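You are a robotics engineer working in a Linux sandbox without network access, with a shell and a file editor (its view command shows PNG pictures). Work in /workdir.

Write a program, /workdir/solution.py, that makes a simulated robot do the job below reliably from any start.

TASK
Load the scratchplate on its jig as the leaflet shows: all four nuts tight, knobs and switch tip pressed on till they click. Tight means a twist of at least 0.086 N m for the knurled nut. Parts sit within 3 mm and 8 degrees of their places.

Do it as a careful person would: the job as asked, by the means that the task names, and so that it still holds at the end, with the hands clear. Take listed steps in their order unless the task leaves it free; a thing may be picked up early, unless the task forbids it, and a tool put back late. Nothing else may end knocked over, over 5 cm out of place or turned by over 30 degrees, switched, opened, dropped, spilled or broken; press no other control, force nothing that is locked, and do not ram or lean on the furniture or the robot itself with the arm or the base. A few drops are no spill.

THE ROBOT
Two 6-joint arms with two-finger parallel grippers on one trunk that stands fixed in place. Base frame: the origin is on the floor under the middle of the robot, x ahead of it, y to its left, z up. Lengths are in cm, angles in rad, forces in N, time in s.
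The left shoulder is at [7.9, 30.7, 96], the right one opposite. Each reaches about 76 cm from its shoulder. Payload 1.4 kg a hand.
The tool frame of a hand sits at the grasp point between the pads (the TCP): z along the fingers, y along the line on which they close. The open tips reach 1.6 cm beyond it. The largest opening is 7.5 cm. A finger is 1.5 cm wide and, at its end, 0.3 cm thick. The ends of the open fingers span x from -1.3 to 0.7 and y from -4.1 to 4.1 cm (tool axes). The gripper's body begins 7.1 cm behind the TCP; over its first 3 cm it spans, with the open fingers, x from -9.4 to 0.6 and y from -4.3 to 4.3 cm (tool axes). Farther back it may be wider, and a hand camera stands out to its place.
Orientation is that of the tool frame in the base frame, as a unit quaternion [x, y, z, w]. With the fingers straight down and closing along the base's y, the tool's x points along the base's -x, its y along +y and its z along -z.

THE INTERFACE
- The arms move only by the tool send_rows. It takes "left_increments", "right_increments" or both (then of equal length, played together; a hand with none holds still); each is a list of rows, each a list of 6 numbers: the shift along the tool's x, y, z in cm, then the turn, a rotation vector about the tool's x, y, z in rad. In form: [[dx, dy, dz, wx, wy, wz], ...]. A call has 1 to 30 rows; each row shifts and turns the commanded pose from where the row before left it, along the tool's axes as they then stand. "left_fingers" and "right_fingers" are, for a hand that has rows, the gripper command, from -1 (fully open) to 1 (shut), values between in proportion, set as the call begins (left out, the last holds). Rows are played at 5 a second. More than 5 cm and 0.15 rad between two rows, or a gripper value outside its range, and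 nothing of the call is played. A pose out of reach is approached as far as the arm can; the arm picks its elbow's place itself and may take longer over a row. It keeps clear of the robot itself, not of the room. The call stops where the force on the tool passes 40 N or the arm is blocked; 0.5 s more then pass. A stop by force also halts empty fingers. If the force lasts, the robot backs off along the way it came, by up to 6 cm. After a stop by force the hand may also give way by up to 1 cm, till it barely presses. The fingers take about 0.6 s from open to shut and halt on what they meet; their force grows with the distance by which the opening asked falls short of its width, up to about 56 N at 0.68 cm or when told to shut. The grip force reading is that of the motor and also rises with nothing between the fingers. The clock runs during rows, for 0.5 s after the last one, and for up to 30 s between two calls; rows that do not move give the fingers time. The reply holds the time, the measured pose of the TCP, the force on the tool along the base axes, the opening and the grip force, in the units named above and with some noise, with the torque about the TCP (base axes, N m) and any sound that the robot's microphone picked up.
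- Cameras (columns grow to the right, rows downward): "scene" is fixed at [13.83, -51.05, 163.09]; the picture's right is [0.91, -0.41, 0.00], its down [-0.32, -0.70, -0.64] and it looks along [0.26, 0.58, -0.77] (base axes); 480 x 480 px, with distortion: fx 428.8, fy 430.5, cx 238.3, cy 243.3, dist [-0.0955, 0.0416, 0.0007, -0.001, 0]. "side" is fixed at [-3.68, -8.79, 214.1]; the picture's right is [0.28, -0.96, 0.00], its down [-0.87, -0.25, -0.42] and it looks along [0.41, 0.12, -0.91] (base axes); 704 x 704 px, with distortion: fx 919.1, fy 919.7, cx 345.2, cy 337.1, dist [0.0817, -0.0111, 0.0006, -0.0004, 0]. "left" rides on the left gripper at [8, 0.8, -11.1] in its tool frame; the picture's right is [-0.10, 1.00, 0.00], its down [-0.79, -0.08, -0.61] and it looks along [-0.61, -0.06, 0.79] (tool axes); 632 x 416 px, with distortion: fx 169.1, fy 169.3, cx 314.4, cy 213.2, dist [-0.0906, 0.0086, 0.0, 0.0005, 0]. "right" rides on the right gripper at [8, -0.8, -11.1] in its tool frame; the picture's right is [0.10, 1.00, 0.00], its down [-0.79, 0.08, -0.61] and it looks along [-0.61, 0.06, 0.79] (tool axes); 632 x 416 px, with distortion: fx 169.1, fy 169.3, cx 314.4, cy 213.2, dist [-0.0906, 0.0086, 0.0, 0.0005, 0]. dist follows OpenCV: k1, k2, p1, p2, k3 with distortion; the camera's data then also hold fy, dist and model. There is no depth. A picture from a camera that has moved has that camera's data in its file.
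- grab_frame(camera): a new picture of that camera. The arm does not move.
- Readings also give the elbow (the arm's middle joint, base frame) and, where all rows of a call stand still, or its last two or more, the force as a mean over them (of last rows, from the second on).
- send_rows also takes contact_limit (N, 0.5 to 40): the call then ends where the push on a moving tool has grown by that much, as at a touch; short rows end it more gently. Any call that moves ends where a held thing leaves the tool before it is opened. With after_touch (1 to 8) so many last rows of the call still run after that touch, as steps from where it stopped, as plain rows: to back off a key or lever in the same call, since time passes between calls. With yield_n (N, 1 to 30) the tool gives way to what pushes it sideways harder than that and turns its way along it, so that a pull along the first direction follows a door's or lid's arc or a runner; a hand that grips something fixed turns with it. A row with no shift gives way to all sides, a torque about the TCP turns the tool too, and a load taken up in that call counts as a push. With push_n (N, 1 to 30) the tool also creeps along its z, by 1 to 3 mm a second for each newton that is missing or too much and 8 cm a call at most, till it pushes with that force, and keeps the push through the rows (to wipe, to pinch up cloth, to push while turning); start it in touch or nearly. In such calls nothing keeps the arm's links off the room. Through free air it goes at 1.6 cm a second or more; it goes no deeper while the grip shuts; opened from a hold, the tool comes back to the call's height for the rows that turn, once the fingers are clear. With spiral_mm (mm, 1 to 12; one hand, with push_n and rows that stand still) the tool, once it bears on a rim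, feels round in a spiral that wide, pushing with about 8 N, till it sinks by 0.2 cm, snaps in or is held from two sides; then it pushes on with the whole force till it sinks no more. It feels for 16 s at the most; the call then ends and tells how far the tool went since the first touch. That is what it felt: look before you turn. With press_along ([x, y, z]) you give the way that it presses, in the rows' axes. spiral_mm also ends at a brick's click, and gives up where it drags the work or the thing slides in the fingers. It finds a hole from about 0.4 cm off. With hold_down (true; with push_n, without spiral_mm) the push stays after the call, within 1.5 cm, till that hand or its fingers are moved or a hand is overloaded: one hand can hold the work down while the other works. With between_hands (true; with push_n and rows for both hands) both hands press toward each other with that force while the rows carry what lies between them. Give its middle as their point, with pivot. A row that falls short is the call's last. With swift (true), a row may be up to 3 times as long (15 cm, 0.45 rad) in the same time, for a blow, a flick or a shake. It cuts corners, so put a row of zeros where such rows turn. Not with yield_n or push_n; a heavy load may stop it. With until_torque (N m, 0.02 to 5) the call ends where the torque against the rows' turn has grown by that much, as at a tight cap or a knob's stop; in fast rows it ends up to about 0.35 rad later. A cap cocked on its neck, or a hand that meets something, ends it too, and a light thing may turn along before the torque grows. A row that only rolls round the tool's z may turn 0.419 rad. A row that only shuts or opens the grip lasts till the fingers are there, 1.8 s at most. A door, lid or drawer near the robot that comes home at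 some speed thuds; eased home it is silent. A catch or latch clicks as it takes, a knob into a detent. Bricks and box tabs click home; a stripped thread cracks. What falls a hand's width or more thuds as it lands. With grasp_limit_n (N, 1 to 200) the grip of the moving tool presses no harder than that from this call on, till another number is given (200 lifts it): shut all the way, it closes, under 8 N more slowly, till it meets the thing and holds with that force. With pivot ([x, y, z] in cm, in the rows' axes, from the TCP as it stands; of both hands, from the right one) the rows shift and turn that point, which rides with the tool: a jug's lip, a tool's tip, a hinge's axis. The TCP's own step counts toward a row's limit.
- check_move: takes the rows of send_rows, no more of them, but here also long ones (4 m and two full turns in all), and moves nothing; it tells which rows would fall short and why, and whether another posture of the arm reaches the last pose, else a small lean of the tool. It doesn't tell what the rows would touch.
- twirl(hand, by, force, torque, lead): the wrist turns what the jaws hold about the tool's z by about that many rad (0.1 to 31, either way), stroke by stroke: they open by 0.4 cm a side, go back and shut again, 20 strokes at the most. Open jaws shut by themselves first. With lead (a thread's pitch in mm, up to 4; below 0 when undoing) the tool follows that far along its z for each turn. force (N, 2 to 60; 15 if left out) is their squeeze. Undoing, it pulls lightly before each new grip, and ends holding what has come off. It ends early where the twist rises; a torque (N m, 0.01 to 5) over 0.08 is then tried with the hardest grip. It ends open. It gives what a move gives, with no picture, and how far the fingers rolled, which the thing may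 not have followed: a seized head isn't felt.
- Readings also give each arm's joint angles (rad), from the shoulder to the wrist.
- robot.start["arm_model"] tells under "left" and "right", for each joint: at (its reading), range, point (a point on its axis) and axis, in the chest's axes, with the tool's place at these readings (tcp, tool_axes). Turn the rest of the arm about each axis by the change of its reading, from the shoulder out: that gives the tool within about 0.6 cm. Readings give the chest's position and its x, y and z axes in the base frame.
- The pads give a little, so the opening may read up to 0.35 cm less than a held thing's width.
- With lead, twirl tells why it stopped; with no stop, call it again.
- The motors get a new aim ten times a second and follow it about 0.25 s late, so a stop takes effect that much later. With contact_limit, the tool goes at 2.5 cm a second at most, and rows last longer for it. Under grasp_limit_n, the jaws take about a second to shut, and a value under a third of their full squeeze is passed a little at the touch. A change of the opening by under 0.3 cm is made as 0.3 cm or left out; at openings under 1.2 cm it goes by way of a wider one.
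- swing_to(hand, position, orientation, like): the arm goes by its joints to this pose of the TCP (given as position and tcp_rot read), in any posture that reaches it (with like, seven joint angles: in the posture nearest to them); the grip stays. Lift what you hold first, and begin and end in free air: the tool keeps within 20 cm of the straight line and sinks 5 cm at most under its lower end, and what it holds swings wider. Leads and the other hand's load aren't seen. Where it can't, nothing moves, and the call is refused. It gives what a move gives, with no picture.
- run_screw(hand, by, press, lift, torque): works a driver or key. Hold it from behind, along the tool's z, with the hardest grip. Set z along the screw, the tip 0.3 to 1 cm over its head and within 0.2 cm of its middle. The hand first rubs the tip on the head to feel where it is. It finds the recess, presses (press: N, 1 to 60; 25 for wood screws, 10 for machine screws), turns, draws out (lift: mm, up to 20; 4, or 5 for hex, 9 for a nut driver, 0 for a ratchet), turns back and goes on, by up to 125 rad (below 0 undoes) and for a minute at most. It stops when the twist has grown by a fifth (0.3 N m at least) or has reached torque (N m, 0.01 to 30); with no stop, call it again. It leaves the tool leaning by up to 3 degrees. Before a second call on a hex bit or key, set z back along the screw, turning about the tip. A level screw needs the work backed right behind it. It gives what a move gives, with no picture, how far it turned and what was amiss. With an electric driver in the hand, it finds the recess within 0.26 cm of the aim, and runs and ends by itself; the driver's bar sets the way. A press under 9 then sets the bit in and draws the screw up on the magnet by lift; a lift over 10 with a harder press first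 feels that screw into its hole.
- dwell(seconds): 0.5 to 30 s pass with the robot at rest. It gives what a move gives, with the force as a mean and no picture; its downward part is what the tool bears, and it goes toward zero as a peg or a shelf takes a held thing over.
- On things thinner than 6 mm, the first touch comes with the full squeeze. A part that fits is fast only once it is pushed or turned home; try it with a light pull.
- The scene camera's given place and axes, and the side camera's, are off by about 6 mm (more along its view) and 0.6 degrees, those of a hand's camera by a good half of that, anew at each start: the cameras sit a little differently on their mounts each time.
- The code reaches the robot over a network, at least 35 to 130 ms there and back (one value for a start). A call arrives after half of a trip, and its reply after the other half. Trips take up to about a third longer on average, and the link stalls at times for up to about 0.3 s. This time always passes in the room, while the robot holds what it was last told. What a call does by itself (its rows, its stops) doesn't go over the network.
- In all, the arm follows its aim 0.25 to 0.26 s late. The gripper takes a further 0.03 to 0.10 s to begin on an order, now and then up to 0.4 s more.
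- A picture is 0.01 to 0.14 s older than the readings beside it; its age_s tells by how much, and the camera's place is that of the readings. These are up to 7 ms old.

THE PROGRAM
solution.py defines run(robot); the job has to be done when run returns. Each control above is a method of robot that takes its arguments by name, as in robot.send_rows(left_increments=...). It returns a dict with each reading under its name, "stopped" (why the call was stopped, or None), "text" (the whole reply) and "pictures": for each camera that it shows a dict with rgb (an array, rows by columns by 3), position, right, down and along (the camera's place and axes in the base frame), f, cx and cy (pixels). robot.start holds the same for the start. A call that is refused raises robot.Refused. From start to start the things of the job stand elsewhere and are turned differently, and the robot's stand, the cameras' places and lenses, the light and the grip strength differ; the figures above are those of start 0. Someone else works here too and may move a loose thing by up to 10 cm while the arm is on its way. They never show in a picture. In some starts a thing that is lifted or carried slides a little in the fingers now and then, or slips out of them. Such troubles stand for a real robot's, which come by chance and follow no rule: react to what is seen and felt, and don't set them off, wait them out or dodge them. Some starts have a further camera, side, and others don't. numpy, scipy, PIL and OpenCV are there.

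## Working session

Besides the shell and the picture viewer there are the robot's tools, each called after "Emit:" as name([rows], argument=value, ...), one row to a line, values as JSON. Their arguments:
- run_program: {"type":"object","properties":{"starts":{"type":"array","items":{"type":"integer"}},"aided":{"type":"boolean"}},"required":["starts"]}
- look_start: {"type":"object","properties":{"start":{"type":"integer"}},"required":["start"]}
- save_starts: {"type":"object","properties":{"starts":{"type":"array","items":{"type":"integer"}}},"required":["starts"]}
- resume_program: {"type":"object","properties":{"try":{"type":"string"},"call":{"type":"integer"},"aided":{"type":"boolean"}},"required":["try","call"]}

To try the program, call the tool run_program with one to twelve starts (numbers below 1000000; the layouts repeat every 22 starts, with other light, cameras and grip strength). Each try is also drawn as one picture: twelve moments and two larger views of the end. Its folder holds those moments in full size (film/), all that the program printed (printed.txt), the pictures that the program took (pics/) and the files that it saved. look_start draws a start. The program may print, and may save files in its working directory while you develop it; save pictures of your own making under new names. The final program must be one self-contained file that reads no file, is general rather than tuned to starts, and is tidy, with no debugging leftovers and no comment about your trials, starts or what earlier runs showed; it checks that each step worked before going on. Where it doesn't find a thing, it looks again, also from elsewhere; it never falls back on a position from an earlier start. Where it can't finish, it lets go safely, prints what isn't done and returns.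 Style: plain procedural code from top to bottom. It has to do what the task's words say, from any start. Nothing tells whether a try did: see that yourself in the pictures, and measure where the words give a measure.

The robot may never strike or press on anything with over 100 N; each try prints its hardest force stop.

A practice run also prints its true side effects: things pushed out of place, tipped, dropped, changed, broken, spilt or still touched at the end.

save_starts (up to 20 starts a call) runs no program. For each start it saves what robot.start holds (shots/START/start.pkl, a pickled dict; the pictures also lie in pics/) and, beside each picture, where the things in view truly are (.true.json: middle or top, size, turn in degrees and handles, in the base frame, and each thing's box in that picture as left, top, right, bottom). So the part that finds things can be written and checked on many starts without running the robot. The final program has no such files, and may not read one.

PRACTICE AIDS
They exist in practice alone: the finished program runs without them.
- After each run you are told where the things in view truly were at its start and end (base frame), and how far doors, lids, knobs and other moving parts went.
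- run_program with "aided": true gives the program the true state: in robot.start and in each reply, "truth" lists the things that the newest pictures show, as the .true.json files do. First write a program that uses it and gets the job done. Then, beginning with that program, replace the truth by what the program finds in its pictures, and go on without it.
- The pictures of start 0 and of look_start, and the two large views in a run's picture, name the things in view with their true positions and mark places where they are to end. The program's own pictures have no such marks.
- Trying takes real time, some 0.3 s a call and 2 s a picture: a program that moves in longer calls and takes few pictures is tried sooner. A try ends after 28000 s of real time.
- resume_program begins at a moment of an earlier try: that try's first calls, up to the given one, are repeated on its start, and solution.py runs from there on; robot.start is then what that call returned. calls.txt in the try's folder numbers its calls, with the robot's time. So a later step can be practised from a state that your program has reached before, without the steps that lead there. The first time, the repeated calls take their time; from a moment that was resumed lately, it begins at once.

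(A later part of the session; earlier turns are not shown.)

View /workdir/v/a.png

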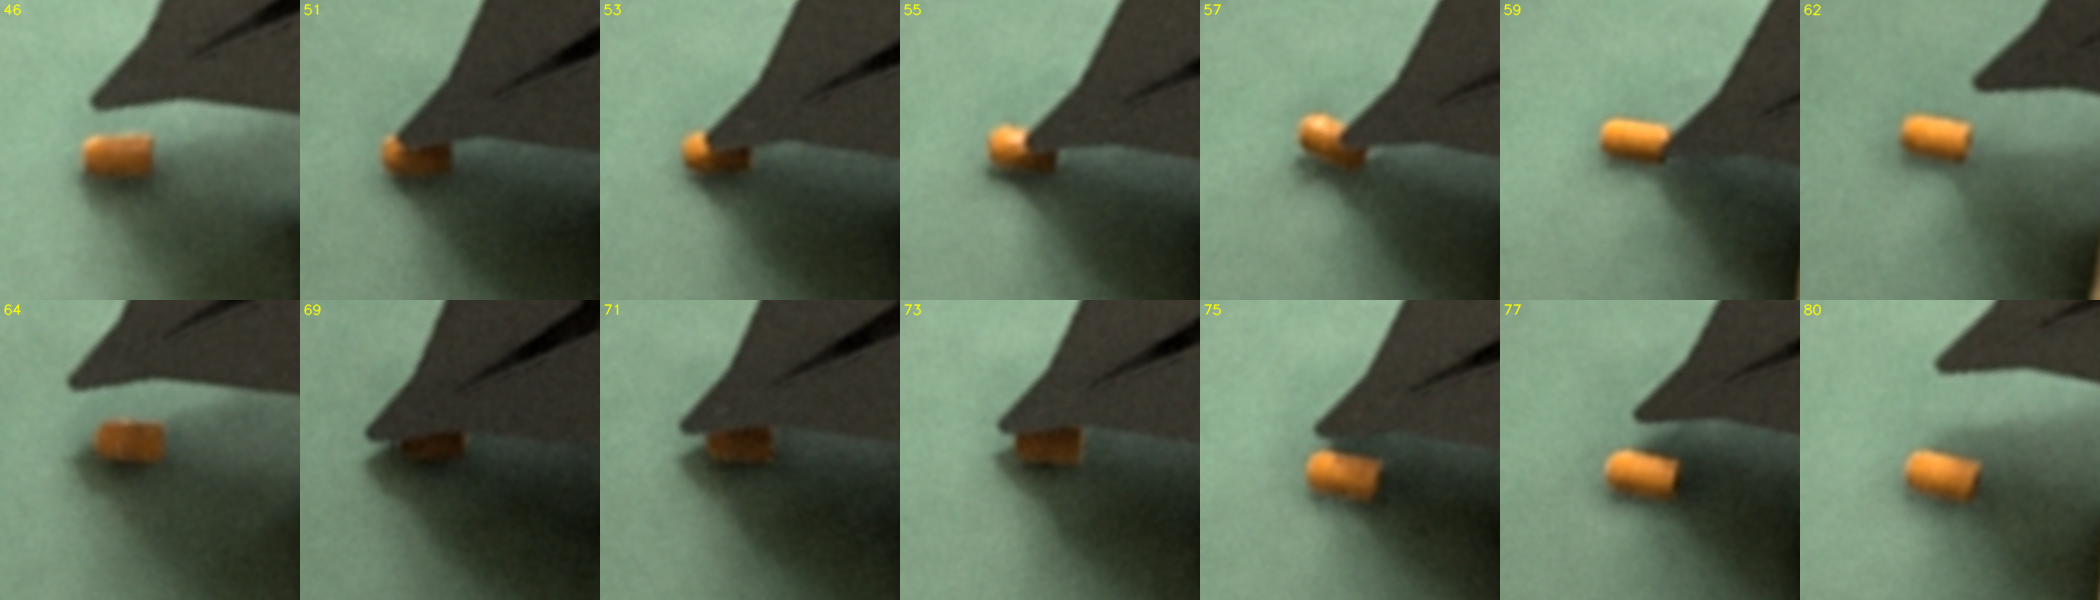

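```bash
cd /workdir && ls && wc -l src/* && cat build.sh && cat src/a_core.py
```

```text
__pycache__
build.sh
dev
pics
runs
shots
solution.py
src
start0
v
   376 src/a_core.py
   331 src/b_see.py
   635 src/c_parts.py
   527 src/d_plan.py
   450 src/e_hands.py
   202 src/f_job.py
   175 src/g_fasten.py
    38 src/h_run.py
  2734 total
#!/bin/bash
cd /workdir; cat src/[a-y]_*.py dev/hooks.py "$@" > solution.py; python3 -m py_compile solution.py
"""Load a scratchplate on its jig with two soft arms and their hand cameras.

Lengths are in cm. Poses are 4 x 4 matrices. The bench frame has its origin on
the bench top under the middle of the jig, x toward the pickup slots, y to the
left, z up. Each arm calibrates itself against the jig from its own pictures.
"""
import cv2
import numpy as np
from scipy.spatial import ConvexHull
from scipy.spatial.transform import Rotation

rad = np.radians
SIDE = {"left": 1, "right": -1}
BENCH_HEIGHT = 74.0
JIG_TOP = 2.6
FULL_OPENING = 7.5
TIP_CORNER = np.array([0.6, 0.0, 1.6])
FOREARM = np.hypot(24.5, 6.0)
FOREARM_ANGLE = np.arctan2(6.0, 24.5)

state = {}


class Trouble(Exception):
    """A step did not work out."""


class Dropped(Trouble):
    """The held part has left the fingers."""


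class Blocked(Trouble):
    """The arm could not go where it was to go."""


def note(*words):
    print(*words)


# ---------------------------------------------------------------- geometry

def turn(axis, angle):
    """Pose that turns about one axis; angle may be an array."""
    angle = np.asarray(angle, float)
    pose = np.zeros(angle.shape + (4, 4))
    i, j = (axis + 1) % 3, (axis + 2) % 3
    pose[..., 3, 3] = pose[..., axis, axis] = 1
    pose[..., i, i] = pose[..., j, j] = np.cos(angle)
    pose[..., j, i] = np.sin(angle)
    pose[..., i, j] = -np.sin(angle)
    return pose


def shift(x, y=None, z=0.0):
    """Pose that shifts by three numbers, by a vector or by an array of vectors."""
    way = np.asarray(x, float) if y is None else np.stack(np.broadcast_arrays(x, y, z), -1)
    pose = np.zeros(way.shape[:-1] + (4, 4)) + np.eye(4)
    pose[..., :3, 3] = way
    return pose


def flat(x, y, yaw, z=0.0):
    return shift(x, y, z) @ turn(2, yaw)


def to_pose(six):
    pose = shift(six[:3])
    pose[:3, :3] = cv2.Rodrigues(np.array(six[3:6], float))[0]
    return pose


def to_six(pose):
    return np.concatenate([pose[..., :3, 3], Rotation.from_matrix(pose[..., :3, :3]).as_rotvec()], -1)


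def inv(pose):
    return np.linalg.inv(pose)


def apply(pose, points):
    """Points moved by a pose, or one point moved by an array of poses."""
    if pose.ndim > 2:
        return pose[..., :3, :3] @ np.asarray(points, float) + pose[..., :3, 3]
    return np.asarray(points, float) @ pose[:3, :3].T + pose[:3, 3]


def wrap(angle, period=2 * np.pi):
    return (angle + period / 2) % period - period / 2


def yaw_of(pose):
    return np.arctan2(pose[..., 1, 0], pose[..., 0, 0])


def norm(vector):
    return float(np.linalg.norm(vector))


def jacobian(function, x, step=1e-5):
    value = function(x)
    return value, np.stack([(function(x + step * e) - value) / step for e in np.eye(len(x))], -1)


DOWN = turn(1, np.pi).round()


def hand_pose(corner, heading, lean, bank=0.0):
    """Tool pose with the fingers' lower corner at a point, leaning out along a heading."""
    return shift(corner) @ turn(2, heading) @ turn(1, -lean) @ turn(0, bank) @ DOWN @ shift(-TIP_CORNER)


def hand_angles(pose):
    heading, pitch, bank = Rotation.from_matrix((pose @ DOWN)[:3, :3]).as_euler("ZYX")
    return np.array([heading, -pitch, bank])


def corner_of(pose):
    return apply(pose, TIP_CORNER)


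# -------------------------------------------------------------- kinematics

LINKS = [(shift(0, 0, 0), 2, 0.0), (shift(2, 0, 0), 1, 0.0), (shift(0, 0, 26.4), 1, -np.pi / 2),
         (shift(24.5, 0, 6), 1, -np.pi / 2), (shift(0, 0, -7.4), 0, 0.0), (shift(0, 0, 0), 2, 0.0)]
WRIST = np.array([-4.4, 0, -16.63])
FLANGE = shift(WRIST) @ DOWN
CAMERA_MOUNT = {"left": to_pose([8.054, 0.787, -11.067, -0.4963, -0.5480, 1.6015]),
                "right": to_pose([8.035, -0.799, -11.053, -0.5338, -0.4840, 1.4154])}

# Arm errors: base (6), joint offsets (6), sag of the pitch joints (3), tool (6).
ERROR_SPREAD = np.array([1.5, 1.5, 1.0, 0.006, 0.006, 0.02, 0.015, 0.015, 0.015, 0.035, 0.035, 0.035,
                         0.01, 0.01, 0.01, 0.1, 0.1, 0.1, 0.005, 0.005, 0.005])


def forward(hand, joints):
    pose = shift(6, 30 * SIDE[hand], 96)
    for i, (link, axis, zero) in enumerate(LINKS):
        pose = pose @ link @ turn(axis, joints[..., i] + zero)
    return pose @ FLANGE


def inverse(hand, pose):
    """Joint angles for read poses, and by how much the arm is too short for them."""
    x, y, z = np.moveaxis(apply(pose, WRIST) - [6, 30 * SIDE[hand], 96], -1, 0)
    azimuth = np.arctan2(y, x)
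    local = turn(2, -azimuth) @ pose
    swing = np.arcsin(np.clip(local[..., 1, 2], -1, 1))
    pitch = np.arctan2(local[..., 0, 2], -local[..., 2, 2])
    roll = yaw_of(turn(0, -swing) @ turn(1, pitch) @ local @ DOWN)
    out, up = np.hypot(x, y) - 2 - 7.4 * np.sin(pitch), z + 7.4 * np.cos(pitch)
    span = np.hypot(out, up)
    bend = np.arccos(np.clip((span ** 2 - 26.4 ** 2 - FOREARM ** 2) / (2 * 26.4 * FOREARM), -1, 1))
    shoulder = np.pi / 2 - np.arctan2(up, out) - np.arctan2(FOREARM * np.sin(bend), 26.4 + FOREARM * np.cos(bend))
    elbow = bend + FOREARM_ANGLE
    return np.stack([azimuth, shoulder, elbow, np.pi - shoulder - elbow - pitch, swing, roll], -1), span - 26.4 - FOREARM


def correction(hand, joints, errors):
    """What lies between the read tool pose and the true one, in the tool frame."""
    pitches = np.cumsum(joints[..., 1:4], -1)
    hand_load = np.sin(pitches[..., 2])
    forearm_load = np.sin(pitches[..., 1] - FOREARM_ANGLE) + 0.35 * hand_load
    bent = joints + errors[6:12]
    bent[..., 1:4] += errors[12:15] * np.stack(
        [np.sin(pitches[..., 0]) + 0.6 * forearm_load, forearm_load, hand_load], -1)
    return inv(forward(hand, joints)) @ forward(hand, bent) @ to_pose(errors[15:21])


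def true_pose(hand, read):
    """Bench pose of the tool for a read pose."""
    arm = state[hand]
    base = inv(state["bench"] @ to_pose(arm["errors"][:6]))
    return base @ read @ correction(hand, inverse(hand, read)[0], arm["errors"]) @ arm["drift"]


def read_pose(hand, pose):
    """The pose that the arm has to read for the tool to be at a bench pose."""
    arm = state[hand]
    wanted = read = state["bench"] @ to_pose(arm["errors"][:6]) @ pose @ inv(arm["drift"])
    for _ in range(3):
        read = wanted @ inv(correction(hand, inverse(hand, read)[0], arm["errors"]))
    return read


def slack(hand, read):
    """Room left to the nearest limit of the arm, in rad; below zero is out of reach."""
    joints, short = inverse(hand, read)
    _, shoulder, elbow, pitch, swing, roll = np.moveaxis(joints, -1, 0)
    return np.min([elbow - 0.52 - 0.05 * np.maximum(short, 0), 2.85 - elbow, shoulder + 0.7, 1.50 - abs(pitch),
                   1.45 - abs(swing), 2.03 - abs(roll)], 0)


def reach(hand, pose):
    return slack(hand, read_pose(hand, pose))


def calibrate(hand):
    """Fit the arm's errors to all camera poses that were measured against the jig."""
    arm = state[hand]
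    sights = arm["sights"][:12] + arm["sights"][12:][-60:]
    reads, cameras, weights = (np.array(column) for column in zip(*sights))
    joints = np.array([inverse(hand, read)[0] for read in reads])
    seen = inv(cameras)

    def misses(errors):
        tool = inv(state["bench"] @ to_pose(errors[:6])) @ reads @ correction(hand, joints, errors)
        return np.einsum("nij,nj->ni", weights, to_six(seen @ tool @ arm["mount"]))

    for _ in range(3):
        miss, slope = jacobian(misses, arm["errors"])
        trust = 1 / np.sqrt(1 + (miss ** 2).sum(1) / 20) if len(sights) > 3 else np.ones(len(sights))
        rows = (slope * trust[:, None, None]).reshape(-1, len(ERROR_SPREAD))
        arm["errors"] = arm["errors"] - np.linalg.solve(
            rows.T @ rows + np.diag(ERROR_SPREAD ** -2),
            rows.T @ (miss * trust[:, None]).ravel() + arm["errors"] / ERROR_SPREAD ** 2)


# ------------------------------------------------------------------ motion

SHAKE = np.array([0.004, 0.004, -0.007, 0.008, 0.009, 0.009])
LEAD_LIMIT = np.array([2.0, 2.0, 2.0, 0.08, 0.08, 0.08])
STIFFNESS = np.array([32000, 32000, 32000, 4000, 4000, 4000])  # of the joints, in N cm per rad


def reading(hand, name):
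    return state["reply"][hand + "_" + name]


def measured(hand):
    pose = shift(reading(hand, "position"))
    pose[:3, :3] = Rotation.from_quat(reading(hand, "tcp_rot")).as_matrix()
    return pose


def where(hand):
    """Bench pose of the tool, by the readings."""
    return true_pose(hand, measured(hand))


def play(hand, reads, opening=None, **options):
    """Send the tool through a list of read poses; False if it was stopped."""
    arm = state[hand]
    if opening is not None:
        options[hand + "_fingers"] = float(np.clip(1 - 2 * opening / FULL_OPENING, -1, 1))
    for first in range(0, len(reads), 30):
        rows = []
        for read in reads[first:first + 30]:
            row = to_six(inv(arm["command"]) @ read)
            rows.append([*row[:3].round(2).tolist(), *row[3:].round(4).tolist()])  # as the robot rounds them
            arm["command"] = arm["command"] @ to_pose(rows[-1])
        state["reply"] = state["robot"].send_rows(**{hand + "_increments": rows}, **options)
        state["heard"] += [line for line in state["reply"]["text"].split("\n") if "heard" in line]
        if state["reply"]["stopped"] or "out of reach" in state["reply"]["text"]:
            arm.update(command=measured(hand), aim=where(hand), lead=np.zeros(6), doubt=2.0)
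            if arm["held"] and "left the tool" in state["reply"]["text"]:
                raise Dropped(hand)
            return False
    return True


def between(start, end, step):
    """Tool poses from one to another, the fingertips going straight."""
    a, b = corner_of(start), corner_of(end)
    angles, change = hand_angles(start), wrap(hand_angles(end) - hand_angles(start))
    count = int(np.ceil(max(norm(b - a) / step, norm(change) / 0.12, 1)))
    shares = np.arange(1, count + 1)[:, None] / count
    return list(hand_pose(a + (b - a) * shares, *(angles + change * shares).T))


def fine_steps(hand, start, reads):
    """The same path with no row longer than the robot allows, and slower where the arm is nearly stretched."""
    path = []
    for read in reads:
        six, elbows = to_six(inv(start) @ read), inverse(hand, np.array([start, read]))[0][:, 2]
        bending = abs(elbows[1] - elbows[0]) / np.interp(elbows.min(), (0.6, 1.3), (0.03, 0.15))
        count = int(np.ceil(max(norm(six[:3]) / 4.5, norm(six[3:]) / 0.145, bending, 1)))
        path += [start @ to_pose(six * k / count) for k in range(1, count)] + [read]
        start = read
    return path


def shaken(hand, read, count=6, size=0.8):
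    """A dying shake of all joints, which frees them from their friction."""
    joints = inverse(hand, read)[0]
    rest = inv(forward(hand, joints)) @ read
    return [forward(hand, joints + SHAKE * share * (-1) ** k) @ rest
            for k, share in enumerate(np.linspace(size, 0.15, count))] + [read]


def commands(hand, poses):
    """What the arm has to be told for the tool to come to rest at bench poses."""
    arm = state[hand]
    reads = read_pose(hand, np.array(poses))
    if slack(hand, reads).min() < min(-0.12, slack(hand, arm["command"]) - 0.05):
        raise Blocked("a pose is out of reach")
    return shift(arm["lead"][:3]) @ reads @ to_pose([0, 0, 0, *arm["lead"][3:]])


def move(hand, *poses, step=3.0, wait=0, shake=0, rest=0, **options):
    """Move through bench poses. step is the way per row; wait, shake and rest are rows before and after."""
    arm = state[hand]
    path, last = [], arm["aim"]
    for pose in poses:
        path += between(last, pose, step)
        last = pose
    reads = fine_steps(hand, arm["command"], commands(hand, path))
    way = norm(corner_of(last) - corner_of(arm["aim"])) + 10 * norm(wrap(hand_angles(last) - hand_angles(arm["aim"])))
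    if shake:
        reads += shaken(hand, reads[-1], shake)
    arm.update(aim=last, hurried=not shake and rest < 3 and way > 1, doubt=arm["doubt"] + 0.03 + (way / 8) ** 2)
    return play(hand, [arm["command"]] * wait + reads + reads[-1:] * rest, **options)


def give(hand, read):
    """How the joints give way to one newton from below at the fingertips, and by how much these then rise."""
    levers = jacobian(lambda joints: corner_of(forward(hand, joints))[2], inverse(hand, read)[0])[1]
    return levers / STIFFNESS, levers @ (levers / STIFFNESS)


def pressing(hand, reads, depths):
    """Commands that lie some depths beyond read poses, in the way that makes the soft arm press straight down."""
    joints, ways = inverse(hand, reads)[0], np.array([np.divide(*give(hand, read)) for read in reads])
    return reads @ inv(forward(hand, joints)) @ forward(hand, joints - np.reshape(depths, (-1, 1)) * ways)


def glide(hand, poses, depths=0.0, shake=0.8):
    """Go through bench poses, one a row, with the joints kept loose; with depths the tool presses down there."""
    arm = state[hand]
    reads = pressing(hand, commands(hand, poses), depths)
    loose = [shaken(hand, read, 1, shake * (-1) ** k)[0] for k, read in enumerate(reads)]
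    arm["aim"], arm["hurried"] = poses[-1], False
    return play(hand, fine_steps(hand, arm["command"], loose + shaken(hand, reads[-1], 3, 0.7 * shake)))


def lag(hand):
    """By how much the tool falls short of its aim: a shift in base axes and a turn in its own."""
    wanted, got = read_pose(hand, state[hand]["aim"]), measured(hand)
    return np.concatenate([wanted[:3, 3] - got[:3, 3], to_six(inv(got) @ wanted)[3:]])


def learn(hand, most=1.0):
    """Add the lag of a tool in free air to the lead of its commands. Each move ends with some scatter, so average."""
    arm = state[hand]
    gain = min(most, arm["doubt"] / (arm["doubt"] + 1))
    arm["lead"] = np.clip(arm["lead"] + gain * lag(hand), -LEAD_LIMIT, LEAD_LIMIT)
    arm["doubt"] = gain


def settle(hand, *poses, within=0.1, tries=3, **options):
    """Move through poses in free air, and try the last one again till the readings agree with it."""
    for _ in range(tries):
        if not move(hand, *poses, shake=4, **options):
            return False
        miss = lag(hand)
        learn(hand)
        if norm(miss[:3] * [1, 1, 0.6]) < within and norm(miss[3:]) < within / 6:
            break
        poses, options = poses[-1:], {}
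    return True


def fingers(hand, opening, force=200.0, rows=3):
    """Set the opening; at zero the fingers shut with the given force. Returns the opening read."""
    play(hand, [state[hand]["command"]] * rows, opening, grasp_limit_n=float(force))
    return reading(hand, "gripper_width")


def begin(robot):
    state.clear()
    state.update(robot=robot, reply=robot.start, heard=[], bench=shift(0, 0, BENCH_HEIGHT), parts=[], wall=np.inf,
                 ground=0.0)
    for hand in SIDE:
        state[hand] = dict(errors=np.zeros(len(ERROR_SPREAD)), drift=np.eye(4), command=measured(hand), lead=np.zeros(6),
                           doubt=9.0, mount=CAMERA_MOUNT[hand], sights=[], finger_edges=[], hurried=False, held=None,
                           parked=False, practised=False, barred=[])
        state[hand]["aim"] = where(hand)
```

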